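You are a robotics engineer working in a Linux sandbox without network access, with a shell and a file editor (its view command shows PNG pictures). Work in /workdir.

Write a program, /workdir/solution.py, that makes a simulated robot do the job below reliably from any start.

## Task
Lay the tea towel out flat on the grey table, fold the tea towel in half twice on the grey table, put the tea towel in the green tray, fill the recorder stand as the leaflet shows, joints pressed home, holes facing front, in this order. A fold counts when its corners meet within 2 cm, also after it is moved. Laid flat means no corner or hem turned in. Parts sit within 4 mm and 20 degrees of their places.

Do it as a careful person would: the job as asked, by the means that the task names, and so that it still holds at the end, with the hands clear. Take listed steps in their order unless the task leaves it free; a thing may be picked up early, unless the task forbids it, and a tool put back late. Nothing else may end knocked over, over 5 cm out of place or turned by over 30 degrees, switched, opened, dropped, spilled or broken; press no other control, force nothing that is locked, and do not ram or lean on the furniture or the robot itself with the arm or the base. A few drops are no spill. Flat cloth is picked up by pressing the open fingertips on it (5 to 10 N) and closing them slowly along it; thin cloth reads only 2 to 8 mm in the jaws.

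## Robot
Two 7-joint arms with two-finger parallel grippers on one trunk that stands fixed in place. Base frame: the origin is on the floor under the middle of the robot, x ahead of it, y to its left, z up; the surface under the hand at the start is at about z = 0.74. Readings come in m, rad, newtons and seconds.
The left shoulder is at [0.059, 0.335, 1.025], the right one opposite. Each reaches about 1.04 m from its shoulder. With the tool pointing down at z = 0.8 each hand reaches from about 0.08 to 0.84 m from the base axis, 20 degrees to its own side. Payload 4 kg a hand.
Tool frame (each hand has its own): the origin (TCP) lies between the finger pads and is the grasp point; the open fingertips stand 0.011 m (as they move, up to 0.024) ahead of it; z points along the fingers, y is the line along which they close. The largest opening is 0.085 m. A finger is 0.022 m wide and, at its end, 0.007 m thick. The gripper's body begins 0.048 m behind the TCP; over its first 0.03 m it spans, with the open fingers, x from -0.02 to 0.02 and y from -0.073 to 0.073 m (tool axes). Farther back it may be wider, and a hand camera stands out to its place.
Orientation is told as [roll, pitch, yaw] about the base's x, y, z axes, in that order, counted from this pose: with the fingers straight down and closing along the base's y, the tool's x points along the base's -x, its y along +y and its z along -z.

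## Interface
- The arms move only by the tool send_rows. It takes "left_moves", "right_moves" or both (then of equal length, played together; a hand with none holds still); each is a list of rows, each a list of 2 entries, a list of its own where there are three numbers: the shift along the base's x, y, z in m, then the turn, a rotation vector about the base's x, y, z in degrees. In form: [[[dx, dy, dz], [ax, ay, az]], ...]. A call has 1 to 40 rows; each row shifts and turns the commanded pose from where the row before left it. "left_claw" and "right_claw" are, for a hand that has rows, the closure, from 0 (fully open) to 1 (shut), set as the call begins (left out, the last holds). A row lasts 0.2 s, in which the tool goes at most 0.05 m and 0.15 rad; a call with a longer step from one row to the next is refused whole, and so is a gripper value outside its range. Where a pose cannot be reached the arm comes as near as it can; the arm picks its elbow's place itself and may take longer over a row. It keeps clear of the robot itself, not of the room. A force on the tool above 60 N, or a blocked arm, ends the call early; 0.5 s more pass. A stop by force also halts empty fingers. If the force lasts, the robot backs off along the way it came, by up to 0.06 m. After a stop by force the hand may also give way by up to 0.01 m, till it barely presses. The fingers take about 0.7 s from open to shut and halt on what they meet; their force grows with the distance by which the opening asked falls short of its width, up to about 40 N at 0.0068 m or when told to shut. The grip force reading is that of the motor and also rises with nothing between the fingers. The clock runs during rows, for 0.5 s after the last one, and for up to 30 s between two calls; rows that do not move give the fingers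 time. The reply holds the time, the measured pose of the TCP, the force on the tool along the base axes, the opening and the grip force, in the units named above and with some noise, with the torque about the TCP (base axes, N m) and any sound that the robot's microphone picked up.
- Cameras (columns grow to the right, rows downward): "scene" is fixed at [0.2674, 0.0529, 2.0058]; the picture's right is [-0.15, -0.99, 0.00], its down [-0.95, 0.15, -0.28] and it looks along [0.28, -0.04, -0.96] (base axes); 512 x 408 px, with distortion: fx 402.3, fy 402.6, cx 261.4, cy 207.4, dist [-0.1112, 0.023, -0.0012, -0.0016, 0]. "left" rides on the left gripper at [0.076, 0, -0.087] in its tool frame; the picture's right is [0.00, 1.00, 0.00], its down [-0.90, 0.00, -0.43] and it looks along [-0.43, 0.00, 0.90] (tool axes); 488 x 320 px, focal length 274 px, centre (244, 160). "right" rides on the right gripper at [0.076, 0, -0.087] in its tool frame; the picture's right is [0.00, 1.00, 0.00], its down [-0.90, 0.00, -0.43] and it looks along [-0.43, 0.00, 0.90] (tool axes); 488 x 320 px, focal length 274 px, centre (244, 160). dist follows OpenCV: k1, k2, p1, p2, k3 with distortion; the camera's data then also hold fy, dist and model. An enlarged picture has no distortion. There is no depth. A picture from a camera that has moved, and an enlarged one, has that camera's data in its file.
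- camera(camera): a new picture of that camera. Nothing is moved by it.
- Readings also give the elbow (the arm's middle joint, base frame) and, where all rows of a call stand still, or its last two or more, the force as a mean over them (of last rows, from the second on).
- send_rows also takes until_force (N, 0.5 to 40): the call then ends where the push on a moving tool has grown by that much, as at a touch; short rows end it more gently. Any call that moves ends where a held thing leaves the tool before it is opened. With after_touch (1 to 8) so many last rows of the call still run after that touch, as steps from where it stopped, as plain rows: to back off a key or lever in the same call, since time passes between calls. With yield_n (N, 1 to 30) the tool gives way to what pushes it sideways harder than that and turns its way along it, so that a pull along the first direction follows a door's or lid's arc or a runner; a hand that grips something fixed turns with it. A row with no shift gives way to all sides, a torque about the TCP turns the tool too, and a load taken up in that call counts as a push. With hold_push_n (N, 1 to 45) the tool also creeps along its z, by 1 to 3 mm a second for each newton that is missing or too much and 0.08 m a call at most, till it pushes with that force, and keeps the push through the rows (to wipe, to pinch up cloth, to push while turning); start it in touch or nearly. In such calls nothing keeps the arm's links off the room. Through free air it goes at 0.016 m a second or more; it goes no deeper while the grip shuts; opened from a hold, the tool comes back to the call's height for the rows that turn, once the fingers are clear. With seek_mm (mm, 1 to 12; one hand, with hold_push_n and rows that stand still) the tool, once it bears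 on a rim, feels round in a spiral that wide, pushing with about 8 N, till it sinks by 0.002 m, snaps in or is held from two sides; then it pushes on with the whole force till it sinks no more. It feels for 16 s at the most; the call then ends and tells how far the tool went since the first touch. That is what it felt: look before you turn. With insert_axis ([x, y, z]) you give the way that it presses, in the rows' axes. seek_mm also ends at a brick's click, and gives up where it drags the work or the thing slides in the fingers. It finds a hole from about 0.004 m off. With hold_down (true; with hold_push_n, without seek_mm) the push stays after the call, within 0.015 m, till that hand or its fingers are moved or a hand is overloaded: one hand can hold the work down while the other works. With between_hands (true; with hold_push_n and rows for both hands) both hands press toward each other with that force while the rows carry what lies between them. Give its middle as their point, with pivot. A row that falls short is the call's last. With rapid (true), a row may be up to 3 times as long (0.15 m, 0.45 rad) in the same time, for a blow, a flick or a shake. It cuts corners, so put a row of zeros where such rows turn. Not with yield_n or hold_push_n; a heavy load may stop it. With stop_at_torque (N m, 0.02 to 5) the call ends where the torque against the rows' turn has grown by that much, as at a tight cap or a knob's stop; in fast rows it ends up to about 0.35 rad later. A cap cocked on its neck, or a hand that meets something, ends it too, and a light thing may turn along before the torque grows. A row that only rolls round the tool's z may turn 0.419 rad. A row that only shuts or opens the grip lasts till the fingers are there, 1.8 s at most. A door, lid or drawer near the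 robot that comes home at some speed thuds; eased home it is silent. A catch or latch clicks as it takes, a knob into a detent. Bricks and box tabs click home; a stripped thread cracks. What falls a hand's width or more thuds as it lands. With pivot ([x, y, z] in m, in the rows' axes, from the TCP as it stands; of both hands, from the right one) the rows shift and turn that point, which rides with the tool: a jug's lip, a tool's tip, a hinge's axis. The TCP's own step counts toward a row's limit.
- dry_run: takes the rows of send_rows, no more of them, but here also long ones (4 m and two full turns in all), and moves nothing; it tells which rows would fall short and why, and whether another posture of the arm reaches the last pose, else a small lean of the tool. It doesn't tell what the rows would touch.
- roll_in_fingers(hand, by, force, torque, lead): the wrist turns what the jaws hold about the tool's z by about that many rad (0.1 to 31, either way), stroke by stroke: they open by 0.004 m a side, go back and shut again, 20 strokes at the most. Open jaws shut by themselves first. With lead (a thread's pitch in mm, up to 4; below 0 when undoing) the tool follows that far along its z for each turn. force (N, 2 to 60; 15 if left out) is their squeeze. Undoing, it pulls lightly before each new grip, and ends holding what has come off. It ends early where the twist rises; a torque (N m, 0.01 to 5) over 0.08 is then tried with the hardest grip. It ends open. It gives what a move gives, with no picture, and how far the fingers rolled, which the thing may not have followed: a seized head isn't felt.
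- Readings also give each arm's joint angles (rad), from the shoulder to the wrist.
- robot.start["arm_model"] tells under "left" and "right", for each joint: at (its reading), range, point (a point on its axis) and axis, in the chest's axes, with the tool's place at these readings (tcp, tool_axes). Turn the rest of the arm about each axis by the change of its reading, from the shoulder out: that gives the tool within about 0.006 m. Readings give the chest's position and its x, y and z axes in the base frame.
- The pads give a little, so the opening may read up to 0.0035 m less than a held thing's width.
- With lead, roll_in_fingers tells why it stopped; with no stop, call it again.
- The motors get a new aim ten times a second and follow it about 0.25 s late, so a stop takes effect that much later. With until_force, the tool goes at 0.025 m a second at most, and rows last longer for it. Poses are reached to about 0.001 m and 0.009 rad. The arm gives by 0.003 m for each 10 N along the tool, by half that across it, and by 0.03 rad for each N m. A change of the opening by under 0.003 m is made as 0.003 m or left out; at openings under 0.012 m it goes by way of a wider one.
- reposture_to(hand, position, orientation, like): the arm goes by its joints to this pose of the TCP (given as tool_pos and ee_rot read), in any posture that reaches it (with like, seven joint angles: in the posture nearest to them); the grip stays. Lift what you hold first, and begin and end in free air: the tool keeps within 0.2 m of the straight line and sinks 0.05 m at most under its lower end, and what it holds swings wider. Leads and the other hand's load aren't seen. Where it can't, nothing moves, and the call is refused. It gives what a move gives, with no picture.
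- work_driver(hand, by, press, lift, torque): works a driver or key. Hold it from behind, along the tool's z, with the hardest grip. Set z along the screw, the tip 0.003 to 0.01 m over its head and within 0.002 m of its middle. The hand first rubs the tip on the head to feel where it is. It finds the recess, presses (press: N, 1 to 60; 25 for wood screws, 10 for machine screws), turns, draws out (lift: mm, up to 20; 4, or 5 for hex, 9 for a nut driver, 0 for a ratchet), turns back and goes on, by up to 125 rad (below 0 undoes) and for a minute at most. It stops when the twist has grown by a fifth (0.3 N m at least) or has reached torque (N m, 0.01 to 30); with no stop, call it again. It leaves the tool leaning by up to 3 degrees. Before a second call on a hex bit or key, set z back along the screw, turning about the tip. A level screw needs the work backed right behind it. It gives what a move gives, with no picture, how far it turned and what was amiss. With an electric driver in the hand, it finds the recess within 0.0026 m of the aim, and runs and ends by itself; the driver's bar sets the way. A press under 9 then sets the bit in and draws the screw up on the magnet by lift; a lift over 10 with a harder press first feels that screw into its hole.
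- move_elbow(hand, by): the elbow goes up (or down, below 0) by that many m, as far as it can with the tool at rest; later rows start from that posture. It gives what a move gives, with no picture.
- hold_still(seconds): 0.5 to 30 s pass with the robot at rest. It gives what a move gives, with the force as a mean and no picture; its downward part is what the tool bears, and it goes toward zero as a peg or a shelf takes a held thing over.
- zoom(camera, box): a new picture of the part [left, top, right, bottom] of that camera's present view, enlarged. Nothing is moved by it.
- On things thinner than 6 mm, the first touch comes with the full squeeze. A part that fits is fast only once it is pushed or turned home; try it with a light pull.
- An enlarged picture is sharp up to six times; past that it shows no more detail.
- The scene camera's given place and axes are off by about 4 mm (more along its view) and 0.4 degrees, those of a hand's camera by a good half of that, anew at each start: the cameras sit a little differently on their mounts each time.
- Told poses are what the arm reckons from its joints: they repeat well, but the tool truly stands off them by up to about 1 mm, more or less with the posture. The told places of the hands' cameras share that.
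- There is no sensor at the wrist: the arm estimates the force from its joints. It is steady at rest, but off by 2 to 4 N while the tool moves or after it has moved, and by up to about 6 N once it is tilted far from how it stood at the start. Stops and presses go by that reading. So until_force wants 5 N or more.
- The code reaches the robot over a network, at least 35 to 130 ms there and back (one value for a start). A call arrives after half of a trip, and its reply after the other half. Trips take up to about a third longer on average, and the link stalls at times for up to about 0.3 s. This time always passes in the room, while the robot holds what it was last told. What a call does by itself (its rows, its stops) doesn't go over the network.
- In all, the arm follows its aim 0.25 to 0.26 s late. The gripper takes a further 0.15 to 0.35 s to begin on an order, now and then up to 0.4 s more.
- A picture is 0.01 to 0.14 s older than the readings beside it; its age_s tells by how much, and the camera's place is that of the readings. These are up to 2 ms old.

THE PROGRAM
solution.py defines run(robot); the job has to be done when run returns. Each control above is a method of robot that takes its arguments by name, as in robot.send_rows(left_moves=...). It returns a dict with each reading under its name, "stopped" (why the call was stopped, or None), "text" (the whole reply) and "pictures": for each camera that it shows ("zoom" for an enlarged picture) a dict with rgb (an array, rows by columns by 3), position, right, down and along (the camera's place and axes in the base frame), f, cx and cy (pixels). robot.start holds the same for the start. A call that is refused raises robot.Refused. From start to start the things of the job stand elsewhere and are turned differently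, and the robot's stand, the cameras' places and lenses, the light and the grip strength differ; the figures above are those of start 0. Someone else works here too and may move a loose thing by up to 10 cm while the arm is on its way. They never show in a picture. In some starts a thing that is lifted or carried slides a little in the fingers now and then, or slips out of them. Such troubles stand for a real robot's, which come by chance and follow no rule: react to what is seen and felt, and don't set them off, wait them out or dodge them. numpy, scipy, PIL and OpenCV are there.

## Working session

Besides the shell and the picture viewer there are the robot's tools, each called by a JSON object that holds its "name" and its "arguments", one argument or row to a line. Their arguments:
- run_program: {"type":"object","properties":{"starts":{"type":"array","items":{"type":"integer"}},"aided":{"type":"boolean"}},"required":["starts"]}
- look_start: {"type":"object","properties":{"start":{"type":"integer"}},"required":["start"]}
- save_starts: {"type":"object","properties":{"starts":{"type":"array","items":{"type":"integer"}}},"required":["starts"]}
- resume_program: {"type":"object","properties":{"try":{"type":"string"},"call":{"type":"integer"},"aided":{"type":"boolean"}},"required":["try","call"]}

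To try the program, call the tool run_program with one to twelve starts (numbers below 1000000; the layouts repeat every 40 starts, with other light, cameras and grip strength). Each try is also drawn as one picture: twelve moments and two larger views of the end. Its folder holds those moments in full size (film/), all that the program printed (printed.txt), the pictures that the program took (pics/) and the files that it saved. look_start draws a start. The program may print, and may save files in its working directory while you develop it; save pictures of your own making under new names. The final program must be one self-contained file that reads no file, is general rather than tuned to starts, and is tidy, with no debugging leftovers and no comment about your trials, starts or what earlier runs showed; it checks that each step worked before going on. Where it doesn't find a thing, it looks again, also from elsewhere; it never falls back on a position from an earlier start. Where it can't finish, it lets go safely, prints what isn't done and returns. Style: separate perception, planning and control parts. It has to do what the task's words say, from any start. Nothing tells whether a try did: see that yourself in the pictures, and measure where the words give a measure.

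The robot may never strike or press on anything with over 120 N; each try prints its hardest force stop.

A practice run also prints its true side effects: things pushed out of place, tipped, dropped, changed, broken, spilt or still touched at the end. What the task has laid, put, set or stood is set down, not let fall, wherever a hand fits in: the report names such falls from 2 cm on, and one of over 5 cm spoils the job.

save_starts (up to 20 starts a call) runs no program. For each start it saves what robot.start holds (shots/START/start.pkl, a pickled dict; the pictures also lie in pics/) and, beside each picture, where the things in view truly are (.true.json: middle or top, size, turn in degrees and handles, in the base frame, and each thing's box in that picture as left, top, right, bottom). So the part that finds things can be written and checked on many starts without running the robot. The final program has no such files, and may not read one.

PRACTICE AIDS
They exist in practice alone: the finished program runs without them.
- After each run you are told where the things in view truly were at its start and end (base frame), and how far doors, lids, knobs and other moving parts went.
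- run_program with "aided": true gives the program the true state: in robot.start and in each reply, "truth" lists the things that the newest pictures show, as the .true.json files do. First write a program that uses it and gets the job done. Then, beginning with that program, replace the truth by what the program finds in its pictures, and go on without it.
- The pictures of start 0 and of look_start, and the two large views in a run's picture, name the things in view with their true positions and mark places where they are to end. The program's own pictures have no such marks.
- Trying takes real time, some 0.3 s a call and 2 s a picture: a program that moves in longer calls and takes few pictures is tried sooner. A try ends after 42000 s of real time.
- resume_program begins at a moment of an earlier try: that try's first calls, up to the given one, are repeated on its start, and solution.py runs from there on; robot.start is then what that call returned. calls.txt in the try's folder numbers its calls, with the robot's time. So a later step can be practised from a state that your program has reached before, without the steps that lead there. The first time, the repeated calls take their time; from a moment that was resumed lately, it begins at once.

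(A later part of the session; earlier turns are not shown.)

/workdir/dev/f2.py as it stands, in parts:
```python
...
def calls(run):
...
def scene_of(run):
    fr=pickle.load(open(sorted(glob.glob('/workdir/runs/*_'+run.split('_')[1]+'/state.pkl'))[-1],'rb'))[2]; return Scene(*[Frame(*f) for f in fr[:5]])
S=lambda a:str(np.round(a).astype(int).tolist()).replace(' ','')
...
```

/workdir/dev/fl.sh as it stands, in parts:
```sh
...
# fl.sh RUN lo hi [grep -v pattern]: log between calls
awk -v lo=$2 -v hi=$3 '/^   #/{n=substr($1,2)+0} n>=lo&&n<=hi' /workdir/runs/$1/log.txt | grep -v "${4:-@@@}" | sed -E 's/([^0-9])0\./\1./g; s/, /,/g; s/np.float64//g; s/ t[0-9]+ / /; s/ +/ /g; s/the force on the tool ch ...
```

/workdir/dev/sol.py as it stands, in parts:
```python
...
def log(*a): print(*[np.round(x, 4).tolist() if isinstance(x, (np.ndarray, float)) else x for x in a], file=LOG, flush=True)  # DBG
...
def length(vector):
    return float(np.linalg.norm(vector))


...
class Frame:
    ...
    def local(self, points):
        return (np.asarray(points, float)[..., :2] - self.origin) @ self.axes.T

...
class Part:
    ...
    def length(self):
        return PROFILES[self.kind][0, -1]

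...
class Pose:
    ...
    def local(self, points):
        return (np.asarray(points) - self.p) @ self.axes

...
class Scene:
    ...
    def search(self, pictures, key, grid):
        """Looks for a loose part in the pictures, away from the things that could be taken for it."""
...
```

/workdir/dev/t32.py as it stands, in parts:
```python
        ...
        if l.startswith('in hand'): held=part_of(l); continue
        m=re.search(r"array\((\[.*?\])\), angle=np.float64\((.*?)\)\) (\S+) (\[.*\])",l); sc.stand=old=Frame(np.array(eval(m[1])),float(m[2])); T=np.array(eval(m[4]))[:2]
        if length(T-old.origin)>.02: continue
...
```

```bash
cd /workdir && cat src/40_parts.py | sed -n 1,261p
```

```text
# Height and radius in mm along each kind of turned part, from its lower end.
PROFILES = {
    'rod': [(0, 2.6), (170, 2.6), (176, 6.4), (210, 6.4)],
    'foot': [(0, 15.5), (4, 15.3), (14, 11.7), (27, 10.3), (37, 12.3), (45, 14), (54, 13.5), (62, 14.3)],
    'middle': [(0, 8), (15.9, 8), (16, 10.2), (156, 11.7), (156.1, 9), (171, 9)],
    'head': [(0, 15), (5, 15.6), (15, 15.4), (24, 12.5), (85, 13.3), (93, 15), (99, 15.8), (108, 13.5), (122, 7.5)],
    'disc': [(0, 22), (0.5, 22)],
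    'peg': [(0, 5), (28, 5)],
}
PROFILES = {kind: np.array(profile).T / 1000 for kind, profile in PROFILES.items()}
HOLE_HEIGHTS = {'foot': [0.047], 'middle': [0.029, 0.048, 0.067, 0.09, 0.11, 0.131], 'head': [0.079]}
HOLE_WIDTH = {'foot': 0.005, 'middle': 0.005, 'head': 0.01}
SEEN = 0.3


@dataclass(eq=False)
class Part:
    """A turned part; `front` is the way its holes face, where that is known."""
    kind: str
    colour: str
    base: np.ndarray
    axis: np.ndarray = field(default_factory=UP.copy)
    front: np.ndarray = None

    @property
    def length(self):
        return PROFILES[self.kind][0, -1]

    @property
    def upright(self):
        return self.axis[2] > 0.97

    @property
    def middle(self):
        return self.at(self.length / 2)

    @property
    def top(self):
        return self.at(self.length)

    @property
    def axes(self):
        """Columns: the front (or else some direction across the axis), the side, the axis."""
        front = self.front if self.front is not None else np.array([-1.0, 0, 0]) if abs(self.axis[2]) > 0.7 else UP
        side = unit(np.cross(self.axis, front))
        return np.column_stack([np.cross(side, self.axis), side, self.axis])

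    def at(self, height):
        return self.base + np.asarray(height)[..., None] * self.axis

    def radius(self, height):
        return np.interp(height, *PROFILES[self.kind])

    def moved(self, shift, turn=np.eye(3), about=None):
        about = self.middle if about is None else about
        return replace(self, base=about + turn @ (self.base - about) + shift, axis=turn @ self.axis,
                       front=None if self.front is None else turn @ self.front)

    def distance(self, points):
        height = (points - self.base) @ self.axis
        across = np.linalg.norm(points - self.at(height), axis=1)
        return outside(across - self.radius(height), np.abs(height - self.length / 2) - self.length / 2)

    def outline(self, camera):
        """Points on the part's outline as seen from the camera's place, and the outward direction at each."""
        height = (camera - self.base) @ self.axis
        toward = camera - self.at(height)
        near, side = unit(toward), unit(np.cross(self.axis, toward))
        heights = np.linspace(0.003, self.length - 0.003, 12 if self.length > 0.01 else 0)
        radii = self.radius(heights)[:, None]
        grazing = np.minimum(radii / length(toward), 0.95)
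        normals = [grazing * near + way * np.sqrt(1 - grazing ** 2) * side for way in (1, -1)]
        points = [self.at(heights) + radii * normal for normal in normals]
        arc = np.radians(np.linspace(-65, 65, 6))[:, None]
        for end, way in ((0.0, -1), (self.length, 1)):
            spokes = np.sin(arc) * side - np.sign(way * (height - end)) * np.cos(arc) * near
            points.append(self.at(end) + self.radius(end) * spokes)
            normal = unit(np.cross(points[-1] - camera, np.cross(self.axis, spokes)))
            normals.append(normal * np.sign((normal * (way * self.axis)).sum(1, keepdims=True)))
        return np.concatenate(points), np.concatenate(normals)

    def __repr__(s): return f'[{s.colour} {s.kind} {np.round(s.middle, 4).tolist()} tilt {np.degrees(np.arccos(np.clip(s.axis[2], -1, 1))):.1f}@{bearing(s.axis):.0f} front {None if s.front is None else round(bearing(s.front))}]'  # DBG


def edge_offsets(picture, part, reach):
    """For each outline point, how far outward the part's edge lies: NaN if there is none, infinite if out of view."""
    points, normals = part.outline(picture.position)
    step, width = max(0.0002, length(part.middle - picture.position) / picture.f / 3), 8
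    count = int(reach / step) + 1
    offsets = np.arange(-count - width, count + width + 1) * step
    lines = points[:, None] + offsets[:, None] * normals[:, None]
    colour, seen = picture.sample(picture.like(part.colour), lines)
    fall = ndimage.correlate1d(colour, np.r_[np.ones(width), 0, -np.ones(width)] / width)[:, width:-width]
    change = ndimage.gaussian_filter1d(picture.sample(picture.rgb, lines)[0], 2, axis=1, order=1)[:, width:-width]
    offsets = offsets[width:-width]
    best = np.argmax(fall * np.sqrt(np.linalg.norm(change, axis=-1)) * (1 - 0.15 * np.abs(offsets) / reach), 1)
    clear = (fall[np.arange(len(best)), best] > 0.3) & (best > 0) & (best < len(offsets) - 1)
    rays = points[:, None] + np.linspace(-0.04, 0.04, 17)[:, None] * unit(points - picture.position)[:, None]
    exposed = part.distance(rays.reshape(-1, 3)).reshape(len(points), -1).min(1) > -0.0005
    return np.where(seen.all(1) & exposed, np.where(clear, offsets[best], np.nan), np.inf)


def agreement(pictures, parts, hidden=None, slack=0.001):
    """How much of the parts' sides and of both their ends the pictures show in the right place; about 1 at best.

    The end named as hidden doesn't count, nor does the tip of a rod in a socket.
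    """
    misses = []
    for picture, part in itertools.product(pictures, parts):
        tolerance = slack + 0.7 * length(part.middle - picture.position) / picture.f
        misses.append(np.abs(edge_offsets(picture, part, 1.6 * tolerance)) / tolerance)
        if part.kind == 'rod' and part.upright and part.base[2] < STAND_TOP_Z + 0.02:
            hidden = 'base'
    zones = zip(('sides', 'base', 'top'), np.split(np.array(misses), [-12, -6], 1))
    zones = [zone[~np.isinf(zone)] for name, zone in zones if name != hidden]
    shares = [(zone < 1).mean() + 0.03 for zone in zones if len(zone) > 3]
    return float(np.prod(shares) ** (1 / len(shares))) if shares else 0.0


def shows(pictures, part):
    return agreement(pictures, [part], 'base', 0.003) > SEEN


def tracked(pictures, model, spread, reaches=(0.008, 0.004, 0.002)):
    """The values, likely within `spread`, for which the parts of model(values) have the outlines in the pictures."""
    spread, scaled = np.asarray(spread, float), np.zeros(len(spread))

    def outlines(scaled):
        pairs = [part.outline(picture.position) for picture in pictures for part in model(scaled * spread)]
        return np.concatenate([points for points, _ in pairs]), np.concatenate([normals for _, normals in pairs])

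    for reach in reaches:
        offsets = np.concatenate([edge_offsets(picture, part, reach)
                                  for picture in pictures for part in model(scaled * spread)])
        (points, normals), found = outlines(scaled), np.isfinite(offsets)
        slopes = np.column_stack([((outlines(scaled + nudge)[0] - points) * normals).sum(1) * 1000
                                  for nudge in np.eye(len(spread)) / 1000])[found] / 0.001
        offsets, change = offsets[found] / 0.001, np.zeros(len(spread))
        for tolerance in np.geomspace(reach, reach / 5, 8) / 0.001:
            weighted = slopes.T / (1 + ((offsets - slopes @ change) / tolerance) ** 2)
            change = np.linalg.solve(weighted @ slopes + np.eye(len(spread)), weighted @ offsets - scaled)
        scaled = scaled + change
    return scaled * spread


def refitted(pictures, part, shift=0.005, rise=0.005, tip=5.0):
    """The part where the pictures show it, given how far it may have shifted, risen and tipped."""
    model = lambda v: [part.moved(v[:3], turned(part.axes[:, :2] @ v[3:], 1))]
    return model(tracked(pictures, model, [shift, shift, rise, tip, tip]))[0]


def refitted_in_hand(own, from_aside, part, tcp, axes):
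    """A held part, which may have slid or swung between the jaws, and how well the pictures agree with it.

    The hand's own camera looks along the part and can't tell the one from the other; a view from aside can.
    """
    slid = lambda start, v: start.moved(axes[:, 0] * v[0] + part.axis * v[1], turned(axes[:, 1], v[2]), tcp)
    fitted = lambda pictures, start, *how: slid(start, tracked(pictures, lambda v: [slid(start, v)], *how))
    mark = lambda option: np.mean([agreement(pictures, [option], 'top') for pictures in (own, from_aside) if pictures])
    step = np.degrees(0.008 / length(tcp - part.base))
    options = [part] + [fitted(own + from_aside, slid(part, (0, -0.007 * down, step * swing)),
                               [0.001, 0.002 if from_aside else 0.0002, 2])
                        for down in range(4 if from_aside else 1) for swing in range(-3, 4)]
    found = max(options, key=lambda option: mark(option) - 0.2 * ramp(length(option.base - part.base), 0.002, 0.008))
    return fitted(own, found, [0.0005, 0.0001, 0.5], (0.002,)), mark(found)


def strongest(score, count, apart):
    """The cells of the highest separate peaks."""
    cells = np.argwhere((score == ndimage.maximum_filter(score, apart)) & (score > 0.25))
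    return cells[np.argsort(-score[tuple(cells.T)])[:count]]


def find_part(pictures, kind, colour, grid, allowed, support):
    """The part, standing or lying anywhere in the allowed cells of the grid; None if it isn't seen."""
    size, radius = PROFILES[kind][0, -1], np.median(PROFILES[kind][1])
    filled = lambda z: mosaic(pictures, grid, colour, z, merge=lambda stack, axis: stack.sum(axis) / np.maximum(stack.count(axis), 2))
    levels = np.linspace(0.8 if kind == 'rod' else 0.1, 0.92, 6) * size
    column = np.mean([filled(BOARD_TOP_Z + level) for level in levels], 0) - 0.5 * filled(BOARD_TOP_Z + size + 0.035)
    ring = lambda x, y, grow: share(np.abs(np.hypot(x, y) - PROFILES[kind][1, -1] - grow) < 0.002)
    rim = scores(grid, [filled(BOARD_TOP_Z + size)], lambda x, y: [ring(x, y, -0.003) - ring(x, y, 0.005)], 0.03, 0)
    guesses = [(grid.world(cell), size / 2, UP, 5 if kind == 'rod' else 0.5)
               for score in (ndimage.gaussian_filter(column, 1), rim) for cell in strongest(score * allowed, 3, 9)]
    flat = filled(BOARD_TOP_Z - 0.005 + radius) * allowed

    def pattern(x, y):
        edge = box_distance(x, y, (size, 2 * radius))
        return [share(edge < 0) - share((edge > 0.004) & (edge < 0.016))]

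    angles = range(0, 180, 4 if kind == 'rod' else 10)
    lying = np.array([scores(grid, [flat], pattern, size / 2 + 0.02, angle) for angle in angles])
    guesses += [(grid.world(cell), radius, at_height(heading(angles[np.argmax(lying[:, cell[0], cell[1]])]), 0.0), 5)
                for cell in strongest(lying.max(0), 3, 9)]
    fits = [refitted(pictures, Part(kind, colour, at_height(place, support(place) + above) - way * axis * size / 2, way * axis),
                     rise=0.001, tip=tip) for place, above, axis, tip in guesses for way in (1, -1) if way * axis[2] >= 0]
    marks = [agreement(pictures, [part]) for part in fits]
    log('   find', colour, kind, np.sort(marks)[::-1][:4], fits[np.argmax(marks)] if fits else None)  # DBG
    return fits[np.argmax(marks)] if fits and max(marks) > 0.35 else None


def hole_direction(picture, part):
    """The way the part's holes face, if the picture shows them."""
    near = unit(picture.position - part.at((picture.position - part.base) @ part.axis))
    side, angles = np.cross(part.axis, near), np.radians(np.arange(-62, 63, 2))
    light, half = picture.rgb.max(-1), HOLE_WIDTH[part.kind] / 2
    own = 1 - picture.like('blue') - picture.like('red') ** 3 if part.colour == 'cream' else picture.like(part.colour)

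    def surface(image, hole, above, aside):
        heights = hole + above + np.linspace(-0.003, 0.003, 7)
        turn = (angles + aside / part.radius(hole))[:, None]
        spokes = np.cos(turn) * near + np.sin(turn) * side
        values, seen = picture.sample(image, part.at(heights)[:, None] + (part.radius(heights)[:, None, None] + 0.0005) * spokes)
        return values * seen

    marks = []
    for hole in HOLE_HEIGHTS[part.kind]:
        inside = np.mean([surface(light, hole, 0, aside) for aside in np.linspace(-0.8, 0.8, 5) * half], 0)
        spots = [(0.0065, 0), (0, -half - 0.002), (0, half + 0.002)]
        around = np.min([surface(light, hole, *spot) for spot in spots + [(-0.0065, 0)]], 0)
        unhidden = np.mean([surface(own, hole, *spot) for spot in spots], 0) > 0.5
        marks.append((unhidden * np.maximum(1 - inside / (around + 1), 0)).max(0))
    marks = np.mean(marks, 0)
    log('   holes', marks.max(), np.degrees(angles[np.argmax(marks)]))  # DBG
    if marks.max() < 0.25:
        return None
    angle = np.average(angles, weights=np.maximum(marks - 0.7 * marks.max(), 0))
    return np.cos(angle) * near + np.sin(angle) * side


def socket_place(picture, near):
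    """The middle of the rod's socket, a bright ring round a dark bore, if the picture shows it."""
    grid = Grid(Frame(near[:2], 0), (0.036, 0.036), 0.00025)
    light, seen = picture.sample(picture.rgb.mean(-1), at_height(grid.points, STAND_TOP_Z + 0.0245))
    band = lambda x, y, inner, outer: share((np.hypot(x, y) >= inner) & (np.hypot(x, y) < outer))
    pattern = lambda x, y: [band(x, y, 0.0035, 0.008) - 0.7 * band(x, y, 0, 0.0035) - 0.3 * band(x, y, 0.008, 0.01)]
    found, score = best_fit(grid, [light * seen / (light.max() + 1)], pattern, 0.011, [0])
    log('socket', found.origin - near[:2], score)  # DBG
    return at_height(found.origin, near[2]) if score > 0.52 else near


def refitted_on_seat(pictures, seat, highest):
    """The part that stands on the seat, or up to so much above it; a rod leans in its socket."""
    leans = [turned(at_height(heading(angle), 0.0), 4) for angle in range(0, 360, 45)] if seat.kind == 'rod' else []
    starts = [seat.moved(rise * UP) for rise in np.arange(0, highest, 0.01)] + [seat.moved(0, lean, seat.base) for lean in leans]
    return max((refitted(pictures, start, 0.001, 0.003, 0.5) for start in starts),
               key=lambda part: agreement(pictures, [part], 'base'))


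def stand_discs(stand):
    return [Part('disc', colour, at_height(stand.world([SEAT_X[colour], 0]), STAND_TOP_Z)) for colour in COLOURS]


def refitted_stand(pictures, stand, joints=()):
    """The stand's frame from the rims of its discs and the joints in it, and how much of them agrees with it."""
    model = lambda v: [part.moved(at_height(v[:2], 0.0), turned(UP, v[2]), at_height(stand.origin, 0.0))
                       for part in (*stand_discs(stand), *joints)]
    found = tracked(pictures, model, [0.005, 0.005, 2])
    marks = [agreement(pictures, parts) for parts in (model(found)[:3], model(found)[3:]) if parts]
    return Frame(stand.origin + found[:2], stand.angle + found[2]), max(marks)
```

```bash
cd /workdir && f(){ sed -E 's/([^0-9])0\./\1./g; s/, /,/g; s/np.float64//g; s/ t[0-9]+ / /; s/ +/ /g' | cut -c1-${1:-200}; }; grep -B4 -A14 "TROUBLE it is not on its seat" runs/097_start89/log.txt | grep -v "^   #" | f; grep -E "find blue foot|inspect \[blue foot" runs/097_start89/log.txt | head -8 | f; echo; grep -B14 -A12 "TROUBLE stopped in row 13" runs/097_start55/log.txt | f 250
```

```text
SHORT {'left': <[.4675,.0784,.9204] y287 l40@-73>} ['left hand out of reach,approached as far as the arm can: row 16 (row 16: the arm would meet the other arm; short by .042 m and .0 rad)']
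seated [blue foot [.531,-.1237,.788] tilt .1@87 front -173] .001 [.1758,.1758,.1758] ('T',[.531,-.123,.787],0,-174.0)
TROUBLE it is not on its seat
FIT ('foot','blue')
mount [.8065,2.213,3.0265,.0984,-.1045,.076] 775 244 2105
board score 1.5301
 find blue middle [.6991,.6864,.1376,.1276] [blue middle [.6016,-.3511,.8345] tilt 1.1@125 front None]
 find red middle [.4722,.4722,.1937,.1457] [red middle [.5352,-.4167,.8338] tilt .2@-152 front None]
 find cream middle [.8108,.807,.1788,.1261] [cream middle [.4714,-.4156,.8358] tilt .4@118 front None]
 find blue head [.7314,.6922,.2638,.1296] [blue head [.408,-.4147,.8117] tilt .7@-176 front None]
 find red head [.8834,.877,.2394,.1959] [red head [.4731,-.3482,.8116] tilt .4@-142 front None]
 find cream head [.7715,.7536,.3001,.2177] [cream head [.5368,-.3489,.8118] tilt .4@-82 front None]
 find blue foot [.9371,.8956,.1888,.1769] [blue foot [.3447,-.3454,.7818] tilt .2@46 front None]
inspect [blue foot [.3448,-.3449,.7818] tilt .2@48 front None] .9246 ('T',[.345,-.344,.781],0,179.0)
 find blue foot [.2057,.2004,.1752,.1471] [blue foot [.6505,-.2895,.7536] tilt 92.2@51 front None]
 find blue foot [.5058,.4319,.3977,.3684] [blue foot [.3924,-.46,.7538] tilt 87.1@-108 front None]
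inspect [blue foot [.3924,-.46,.7538] tilt 87.1@-108 front None] .03 ('T',[.531,-.123,.787],0,-174.0)
inspect [blue foot [.3924,-.46,.7538] tilt 87.1@-108 front None] .03 ('T',[.531,-.123,.787],0,-174.0)
 find blue foot [.212,.1908,.1799,.177] [blue foot [.649,-.2894,.7536] tilt 88.4@-128 front None]
 find blue foot [.5162,.4879,.3871,.3554] [blue foot [.3936,-.4538,.7535] tilt 85.7@-107 front None]

 #744 r<[.4396,-.1123,1.1604] y343 l15@-17> F[.1,-.5,-.4] g.0853 e[.12,-.28,1.44] 
 holes .8102026 2.0
front 2.6889 ('T',[.508,-.135,1.019],0,165.0)
FIT ('head','red')
 #746 r<[.4426,-.3049,.9522] y333 l14@-27> F[-.3,.8,2.8] g.0853 e[.12,-.3,1.44] 
inspect [red head [.5078,-.3361,.8119] tilt .3@-163 front None] 1.0047 ('T',[.507,-.337,.811],0,153.0)
 holes .83412373 .0
plan Transfer(take=<[.5076,-.3361,.8539] y333 l0@17>,put=<[.4362,-.1119,1.061] y343 l0@0>,opening=(.0456),target=[red head [.4362,-.1119,1.019] tilt .0@0 front 163],room=.014,seats=True)
 #748 r<[.5081,-.336,.9296] y333 l0@36> F[-1.1,-.5,.5] g.0454 e[.24,-.3,1.4] 
hover .8756 [red head [.5081,-.3362,.8119] tilt .3@-163 front 153] ('T',[.507,-.337,.811],0,153.0)
 #750 r<[.5076,-.3362,.8535] y333 l0@26> F[-.1,.9,.9] g.0454 e[.28,-.31,1.38] 12 
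 #751 r<[.5076,-.3362,.8538] y332 l0@17> F[-.6,.8,.6] g.0313 e[.28,-.31,1.38] 
 #752 r<[.5081,-.3358,.8992] y332 l0@17> F[-.9,-.2,-1.9] g.0313 e[.26,-.31,1.4] 
 #753 r<[.4767,-.2046,1.1912] y339 l0@-51> F[.5,-2.4,1.1] g.0 e[.18,-.29,1.42] thud the held thing left the tool; the commanded pose 
TROUBLE stopped in row 13 (right hand): the held thing left the tool; the commanded pose is now the measured one
FIT ('head','red')
 #754 r<[.4043,-.3047,1.0483] y325 l5@-36> F[-.9,-2.3,.7] g.085 e[.08,-.33,1.44] thud,thud,thud 
 #756 r<[.5296,-.2647,1.0477] y250 l5@-110> F[-2.5,-1.7,1.9] g.085 e[.23,-.26,1.4] 
 #758 r<[.519,-.3688,1.064] y159 l5@-84> F[-1.2,-.8,.6] g.085 e[.22,-.26,1.41] 
 elbow right .778 .389 .012 dev .0032 1.9
 elbow right .377 -.0 .03 dev .0031 1.7
 #761 r<[.5136,-.4249,1.0639] y110 l5@-73> F[.1,-.5,-.4] g.085 e[.2,-.34,1.42] 
 #763 r<[.4046,-.4272,1.0484] y35 l4@37> F[.8,-2.1,.3] g.085 e[.1,-.33,1.44] 
mount [2.8592,1.4559,5.2954,-.1975,.1139,.1649] 832 220 2439
board score 1.736
 find red head [.0882,.0672,.0615,.0571] [red head [.4229,-.145,.8169] tilt .0@-166 front None]
 find cream head [.7752,.7752,.6114,.3485] [cream head [.565,-.3651,.8117] tilt .3@-101 front None]
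```

```bash
cd /workdir && f(){ sed -E 's/([^0-9])0\./\1./g; s/, /,/g; s/np.float64//g; s/ t[0-9]+ / /; s/ e\[[^]]*\]//; s/the force on the tool changed by as much as was a/TOUCH/; s/ +/ /g' | cut -c1-${1:-200}; }; awk '/FIT \(.head., .blue/{p=1} /FIT \(.head., .red/{p=0} p' runs/097_start54/log.txt | grep -v elbow | tail -32 | f 170; grep -E "^(seated|PRESS|TWIST|FIT)" runs/097_start54/log.txt | f 150 | head -30
```

```text
hover 1.03 [blue head [.5,.0539,.8011] tilt .0@49 front 63] ('T',[.5,.054,.801],0,63.0)
 #592 r<[.4986,.0545,.8414] y133 l12@-47> F[1.6,-1.7,1.8] g.0451 12 
 #593 r<[.4986,.0544,.8422] y133 l12@-47> F[.0,-1.4,.8] g.0311 
 #594 r<[.4988,.0546,.8872] y133 l12@-47> F[.2,-2.0,-.8] g.0311 
 #595 r<[.6796,-.2113,1.1169] y237 l12@56> F[-1.6,-2.5,-.4] g.0311 
 #596 l<[.6557,.0114,1.1906] y276 l44@-83> F[.6,-.6,.9] g.0848 
 #598 l<[.4504,.4005,1.1294] y270 l1@-103> F[.2,2.1,3.0] g.0848 
in hand [-.0004,-.0,-.0001] .4906 1 [blue head [.6804,-.2105,1.0754] tilt .2@96 front 166] ('T',[.68,-.211,1.075],0,166.0)
stand Frame(origin=array([ .64917605,-.17920296]),angle=(-12.910033999619175)) .4873 [.649,-.179,.765]
 #601 r<[.6922,-.19,1.0802] y237 l12@58> F[-1.5,.5,-1.7] g.0311 
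 #602 r<[.6922,-.1901,1.0804] y237 l12@57> F[-1.5,.5,-1.8] g.0311 
 #603 r<[.6928,-.1895,1.0652] y237 l12@55> F[-1.3,.6,1.0] g.0311 16 TOUCH
short .0051
 #604 r<[.6932,-.1896,1.064] y237 l13@53> F[-2.9,-1.0,22.8] g.0311 40 
short .0039
 #605 r<[.6942,-.1895,1.063] y237 l13@54> F[-1.7,.7,-.5] g.0456 
 #606 r<[.6929,-.1896,1.1175] y237 l15@48> F[-.6,-.8,-1.1] g.0456 
 #608 l<[.6676,.0222,1.1529] y277 l39@-83> F[1.0,1.7,1.4] g.0848 
 #610 l<[.4504,.3995,1.1296] y270 l0@-128> F[-.4,.0,1.9] g.0848 
seated [blue head [.6892,-.1904,1.0181] tilt .3@0 front 167] -.0009 [.4997,.83,.4734] ('T',[.691,-.19,1.023],2,167.0)
PRESS
 #611 r<[.6884,-.1895,1.1293] y240 l12@10> F[-.2,-.5,-1.1] g.0 
 #612 r<[.6885,-.1896,1.1292] y240 l12@11> F[-.2,-.5,-1.1] g.0 
 #613 r<[.6883,-.1913,1.1077] y240 l14@9> F[-3.1,-.7,37.5] g.0 40 
 #614 r<[.6882,-.1913,1.1077] y240 l14@9> F[-3.1,-.7,37.1] g.0 
 #615 r<[.6889,-.1895,1.149] y240 l18@12> F[.8,-1.0,.0] g.0 
 #617 l<[.666,.0216,1.1524] y277 l39@-82> F[1.1,1.0,.4] g.0848 
 #619 l<[.4493,.4,1.1298] y270 l0@-135> F[-.6,2.5,2.0] g.0848 
seated [blue head [.6907,-.1894,1.0212] tilt .2@23 front 167] .0022 [.3196,.6967,.1044] ('T',[.69,-.191,1.022],4,167.0)
 #620 r<[.623,-.1745,1.1592] y347 l14@-12> F[.8,-.8,-.2] g.0851 
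 holes .76819545 6.0
front 6.8954 ('T',[.69,-.191,1.022],4,167.0)
FIT ('rod','orange')
seated [orange rod [.7622,-.209,.8564] tilt 4.1@-40 front None] -.0043 [.5943,.148,.7948] ('T',[.765,-.206,.861],5,-165.0)
FIT ('foot','blue')
FIT ('foot','blue')
seated [blue foot [.6886,-.1885,.7861] tilt .2@179 front 167] -.0009 [.6592,.1044,.9594] ('T',[.693,-.189,.787],1,167.0)
FIT ('foot','red')
seated [red foot [.6149,-.1716,.7857] tilt .2@161 front 165] -.0013 [.7188,.3789,.9594] ('T',[.62,-.172,.787],0,152.0)
TWIST
FIT ('foot','red')
seated [red foot [.6147,-.1723,.786] tilt .2@-174 front 165] -.001 [.6488,.1599,.9835] ('T',[.62,-.172,.787],0,166.0)
FIT ('foot','cream')
seated [cream foot [.5416,-.1556,.7858] tilt .1@178 front 167] -.0012 [.7188,.3789,.9594] ('T',[.547,-.155,.787],0,158.0)
FIT ('middle','blue')
seated [blue middle [.693,-.1884,.8865] tilt .2@130 front 170] -.001 [.5699,.8963,.2451] ('T',[.693,-.188,.888],0,168.0)
FIT ('middle','red')
seated [red middle [.6152,-.1721,.8858] tilt .4@175 front 167] -.0017 [.732,.5086,.92] ('T',[.619,-.173,.888],0,165.0)
FIT ('middle','cream')
seated [cream middle [.5427,-.155,.8936] tilt .3@33 front 166] .0061 [.665,.9347,.157] ('T',[.547,-.155,.888],0,166.0)
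PRESS
seated [cream middle [.5465,-.1544,.8926] tilt .4@106 front 166] .0051 [.4568,.8963,.0464] ('T',[.547,-.155,.888],0,166.0)
FIT ('head','blue')
FIT ('head','blue')
FIT ('head','blue')
seated [blue head [.6892,-.1904,1.0181] tilt .3@0 front 167] -.0009 [.4997,.83,.4734] ('T',[.691,-.19,1.023],2,167.0)
PRESS
seated [blue head [.6907,-.1894,1.0212] tilt .2@23 front 167] .0022 [.3196,.6967,.1044] ('T',[.69,-.191,1.022],4,167.0)
FIT ('head','red')
FIT ('head','red')
seated [red head [.616,-.1729,1.0175] tilt .5@7 front 167] -.0015 [.642,.6873,.5833] ('T',[.618,-.173,1.019],1,165.0)
FIT ('head','cream')
```

```bash
cd /workdir && cat > dev/rp.py <<'E'
"""rp.py PREFIX: pushes of middles and heads: force at end, S = snap, P = press_home"""
import sys,re,glob
for run in sorted(sum((glob.glob(f'/workdir/runs/{p}*') for p in sys.argv[1:]),[])):
    out=[];key=None
    for l in open(run+'/log.txt'):
        if l.startswith('FIT'):
            k=eval(l[4:])
            if k!=key and k[0] in('middle','head'): out.append(' '+k[1][0]+k[0][0]+':')
            key=k
        elif key and key[0] in('middle','head'):
            m=re.search(r'r<.* l(\d+)@.*F\[.*?, .*?, (.*?)\] g.*\] (16|40)\b(.*)',l)
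            if m: out.append(f"{float(m[2]):.0f}{'S' if 'snap' in m[4] else ','}"+(f'(l{m[1]})' if int(m[1])>5 else ''))
            elif l.startswith('PRESS'): out.append('P')
    print(run.split('start')[1],''.join(out))
E
python dev/rp.py 095 096 097 | cut -c1-200
```

```text
120  bm:-3,21S rm:1,29S cm:2,34S bh:2S rh:2,28S ch:2,30S
122  bm:-1,33S rm:2S cm:-0,40S bh:-2,-0,1,3,27S rh:-0,31S ch:0,33S
123  bm:-5,27S rm:-2,33S cm:-2,35S bh:-2S rh:-1S ch:-3,30S
125  bm:1,(l12)24S(l12) rm:-1,28S cm:0,33S bh:-1,(l6)-1,(l6)26,(l7)P35S(l15) rh:2,26S ch:-0,28S
128  bm:2S rm:1,29S cm:2,38S bh:1,25S rh:3,30S ch:0,1,-0,-1,1,0,28S
133  bm:0,31S rm:2S cm:-3,36S bh:2,0,2,1,2,3,0,0,28S rh:1,30S ch:2,38S
137  bm:2,(l13)20S(l13) rm:1S cm:0,26S bh:-0S(l7) rh:-1,23S ch:2,27S
140  bm:-1,27S rm:-1,-1,35S cm:0S bh:-2,23S rh:-2,26S ch:-1,30S
150  bm:0,(l12)20S(l12) rm:-0,29S cm:1S bh:0,(l6)22S(l7) rh:-1,24S ch:-1,29S
152  bm:0,(l6)0,(l6)22S(l6) rm:-0,28S cm:-0S bh:1S(l6) rh:-1,26S ch:1,29S
154  bm: rm:1,29S cm:-0S rh:1,2,2,2,2,24S ch:2,26S
157  bm:4S(l6) rm:3S cm:2,36S bh:1,(l13)2,(l14)24S(l14) rh: ch:1,2,1,1,2,3,2,2,2,1,2,2,1,2,2,2,2,2,2,1,32S
41  bm:2,(l12)24S(l12) rm:1,29S cm:2,33S bh:1,(l6)24S(l7) rh:3,27S ch:
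44  bm:0,26S rm:-2,-2,27S cm:-1,33S bh:-2,22S rh:0,-1,25S ch:-1,28S
47  bm:-1S rm:-1,25S cm:-0,28S bh:-2,(l7)21S(l7) rh:-2,28,P36S ch:0,24S
50  bm:-1,22S rm:-1,28S cm:-0S bh:-2,(l7)19S(l7) rh:-2,24S ch:-3S
54  bm:-0,(l13)22S(l13) rm:2S(l6) cm:-4,29SP3, bh:1,(l12)23,(l13)P38,(l14) rh:-0,22S ch:0,29S
55  bm:1,35S rm:2S cm:0,2S bh:-1,31S rh: ch:0,37S
56  bm:2,25S rm:-2S cm:-1,36S bh:-1,26S rh:-0,30S ch:-1S
58  bm:1,24S rm:1,24S cm:1,32S bh:0,29,P37S rh:-1,25S ch:0,27S
59  bm:2S rm:-1,36S cm:2,3S bh: rh:2,28S ch:1,35SP5,
61  bm:-0,26S rm:-2,36S cm:-2,37S bh:-2S rh:-0S ch:-1,30S
63  bm:-4,22S rm:0,30S cm:2S bh:-1,28S rh:-0,0,0,-1,-1,1,25S ch:-0,29S
64  bm:2S rm:1,0,2,1,1,0,1,1,-1,-0,33S cm:-6,29S bh:-1,23S rh:-0,26S ch:-2,29S
86  bm:1,30S rm:0S cm:3,42S bh:1,28S rh:2,32S ch:1,37S
89  rm:3,38S cm:0S rh:3,34S ch:2,37S
92  bm:1,28S rm:1,30S cm:1,35S bh:0S rh:0,30S ch:1,26S
```

```bash
cd /workdir/dev && cat > f18.py <<'E'
"""f18.py RUN...: stow scoop: overhang, and corners in the tool (x across, depth) when held"""
from f2 import *
for run in sorted(sum((glob.glob(f'/workdir/runs/{p}*') for p in sys.argv[1:]),[])):
    run=run.split('/')[-1]; K=calls(run); T=scene_of(run).table
    k=next((i for i,c in enumerate(K) if c['hs']=='lr' and .012<c['G']['r']<.032 and K[i-1]['G']['l']<.008 and K[i-1]['hs']=='lr' and 70<c['P']['r'].yaw<110 and length(c['P']['l'].lean)>20),None)
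    if k is None: continue
    a=max(i for i in range(k) if K[i]['G']['l']>.055 and K[i]['P']['l'].p[2]>.8); g=max(i for i in range(k) if K[i]['hs']=='r')
    W=lambda c:(c['C']+[0,0,740])[[3,0,1,2]]/1000
    p=K[g]['P']['l']; h=p.local(W(K[g]))*1000
    print(run[:3],run[9:],'lean %d'%length(K[a]['P']['l'].lean),'over',S(-(T.local(W(K[a]))[:,0]+.32)*1000),'z',S(K[a]['C'][[3,0,1,2],2]),'x',S(h[:,0]),'depth',S(25-h[:,2]),'y',S(h[:,1]),K[g]['G']['l'])
E
python f18.py 095 096 097
```

```text
095 122 lean 48 over [18,17,23,21] z [-12,-10,-1,-1] x [2,-7,-12,-14] depth [-14,9,17,29] y [-24,-1,0,2] 0.0041
095 123 lean 46 over [17,19,18,21] z [-14,-10,-3,-2] x [-4,-6,-7,-12] depth [16,24,14,17] y [-1,0,0,1] 0.0039
095 125 lean 45 over [12,21,18,20] z [-12,-4,-1,0] x [-5,-8,-3,-8] depth [18,23,28,25] y [0,0,1,2] 0.004
095 128 lean 45 over [19,20,19,21] z [-11,-7,-6,-2] x [-8,-12,-10,-13] depth [12,14,26,24] y [-1,0,1,1] 0.004
095 150 lean 44 over [27,26,15,22] z [-5,-3,-15,-6] x [-13,-14,0,1] depth [18,22,21,27] y [1,2,0,0] 0.0043
095 152 lean 45 over [16,18,16,20] z [-13,-11,-6,-3] x [-2,-8,-7,-11] depth [14,22,24,28] y [0,0,2,2] 0.004
095 154 lean 50 over [18,24,19,19] z [-13,-7,1,3] x [-4,-12,-5,-7] depth [18,20,26,32] y [-1,-1,0,2] 0.0053
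095 157 lean 44 over [17,23,24,20] z [-16,-8,-5,-1] x [-8,-11,-10,-10] depth [13,22,25,26] y [-1,0,0,1] 0.004
096 41 lean 44 over [15,18,14,20] z [-11,-8,-2,2] x [-6,-10,6,1] depth [15,20,7,35] y [0,0,1,-1] 0.0048
096 44 lean 48 over [19,21,19,19] z [-10,-6,-3,3] x [-5,-7,-5,-7] depth [20,26,27,29] y [0,0,1,2] 0.004
096 47 lean 45 over [17,21,14,15] z [-7,-3,3,7] x [0,-8,9,4] depth [9,15,4,32] y [-1,0,0,0] 0.0043
097 50 lean 48 over [13,19,19,18] z [-12,-7,-5,-1] x [-5,-9,-7,-8] depth [14,20,27,28] y [0,0,1,2] 0.004
097 54 lean 45 over [14,18,18,17] z [-7,-3,-1,1] x [4,-6,-5,-7] depth [10,24,29,30] y [-4,-3,-2,-1] 0.0039
097 55 lean 45 over [23,25,22,28] z [-11,-6,-6,2] x [-16,-18,6,-15] depth [-15,-10,29,18] y [-9,-7,0,1] 0.0029
097 56 lean 57 over [20,23,4,21] z [-19,-13,-9,-11] x [-9,-18,0,-20] depth [-17,5,17,25] y [-27,-1,0,1] 0.0032
097 58 lean 48 over [16,19,21,27] z [-13,-11,-11,-3] x [-3,-5,-12,-14] depth [18,25,31,28] y [-1,0,1,2] 0.004
097 61 lean 50 over [12,22,20,23] z [-16,-7,-5,-2] x [-7,-9,-8,-13] depth [18,23,29,29] y [-1,0,1,2] 0.0039
097 63 lean 45 over [17,18,20,20] z [-13,-12,-7,-1] x [-3,-4,-4,-4] depth [19,23,28,30] y [-1,0,1,1] 0.0039
097 64 lean 50 over [20,21,20,21] z [-9,-7,-4,1] x [-7,-12,-10,-12] depth [15,21,27,27] y [0,1,3,3] 0.004
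097 89 lean 47 over [18,19,23,24] z [-10,-4,-4,1] x [-1,0,-9,-13] depth [21,27,30,28] y [-2,-1,0,1] 0.0038
097 92 lean 48 over [23,22,22,29] z [-14,-9,-8,-6] x [-19,-19,-13,-18] depth [-7,-1,32,31] y [-19,-18,0,1] 0.0023
```

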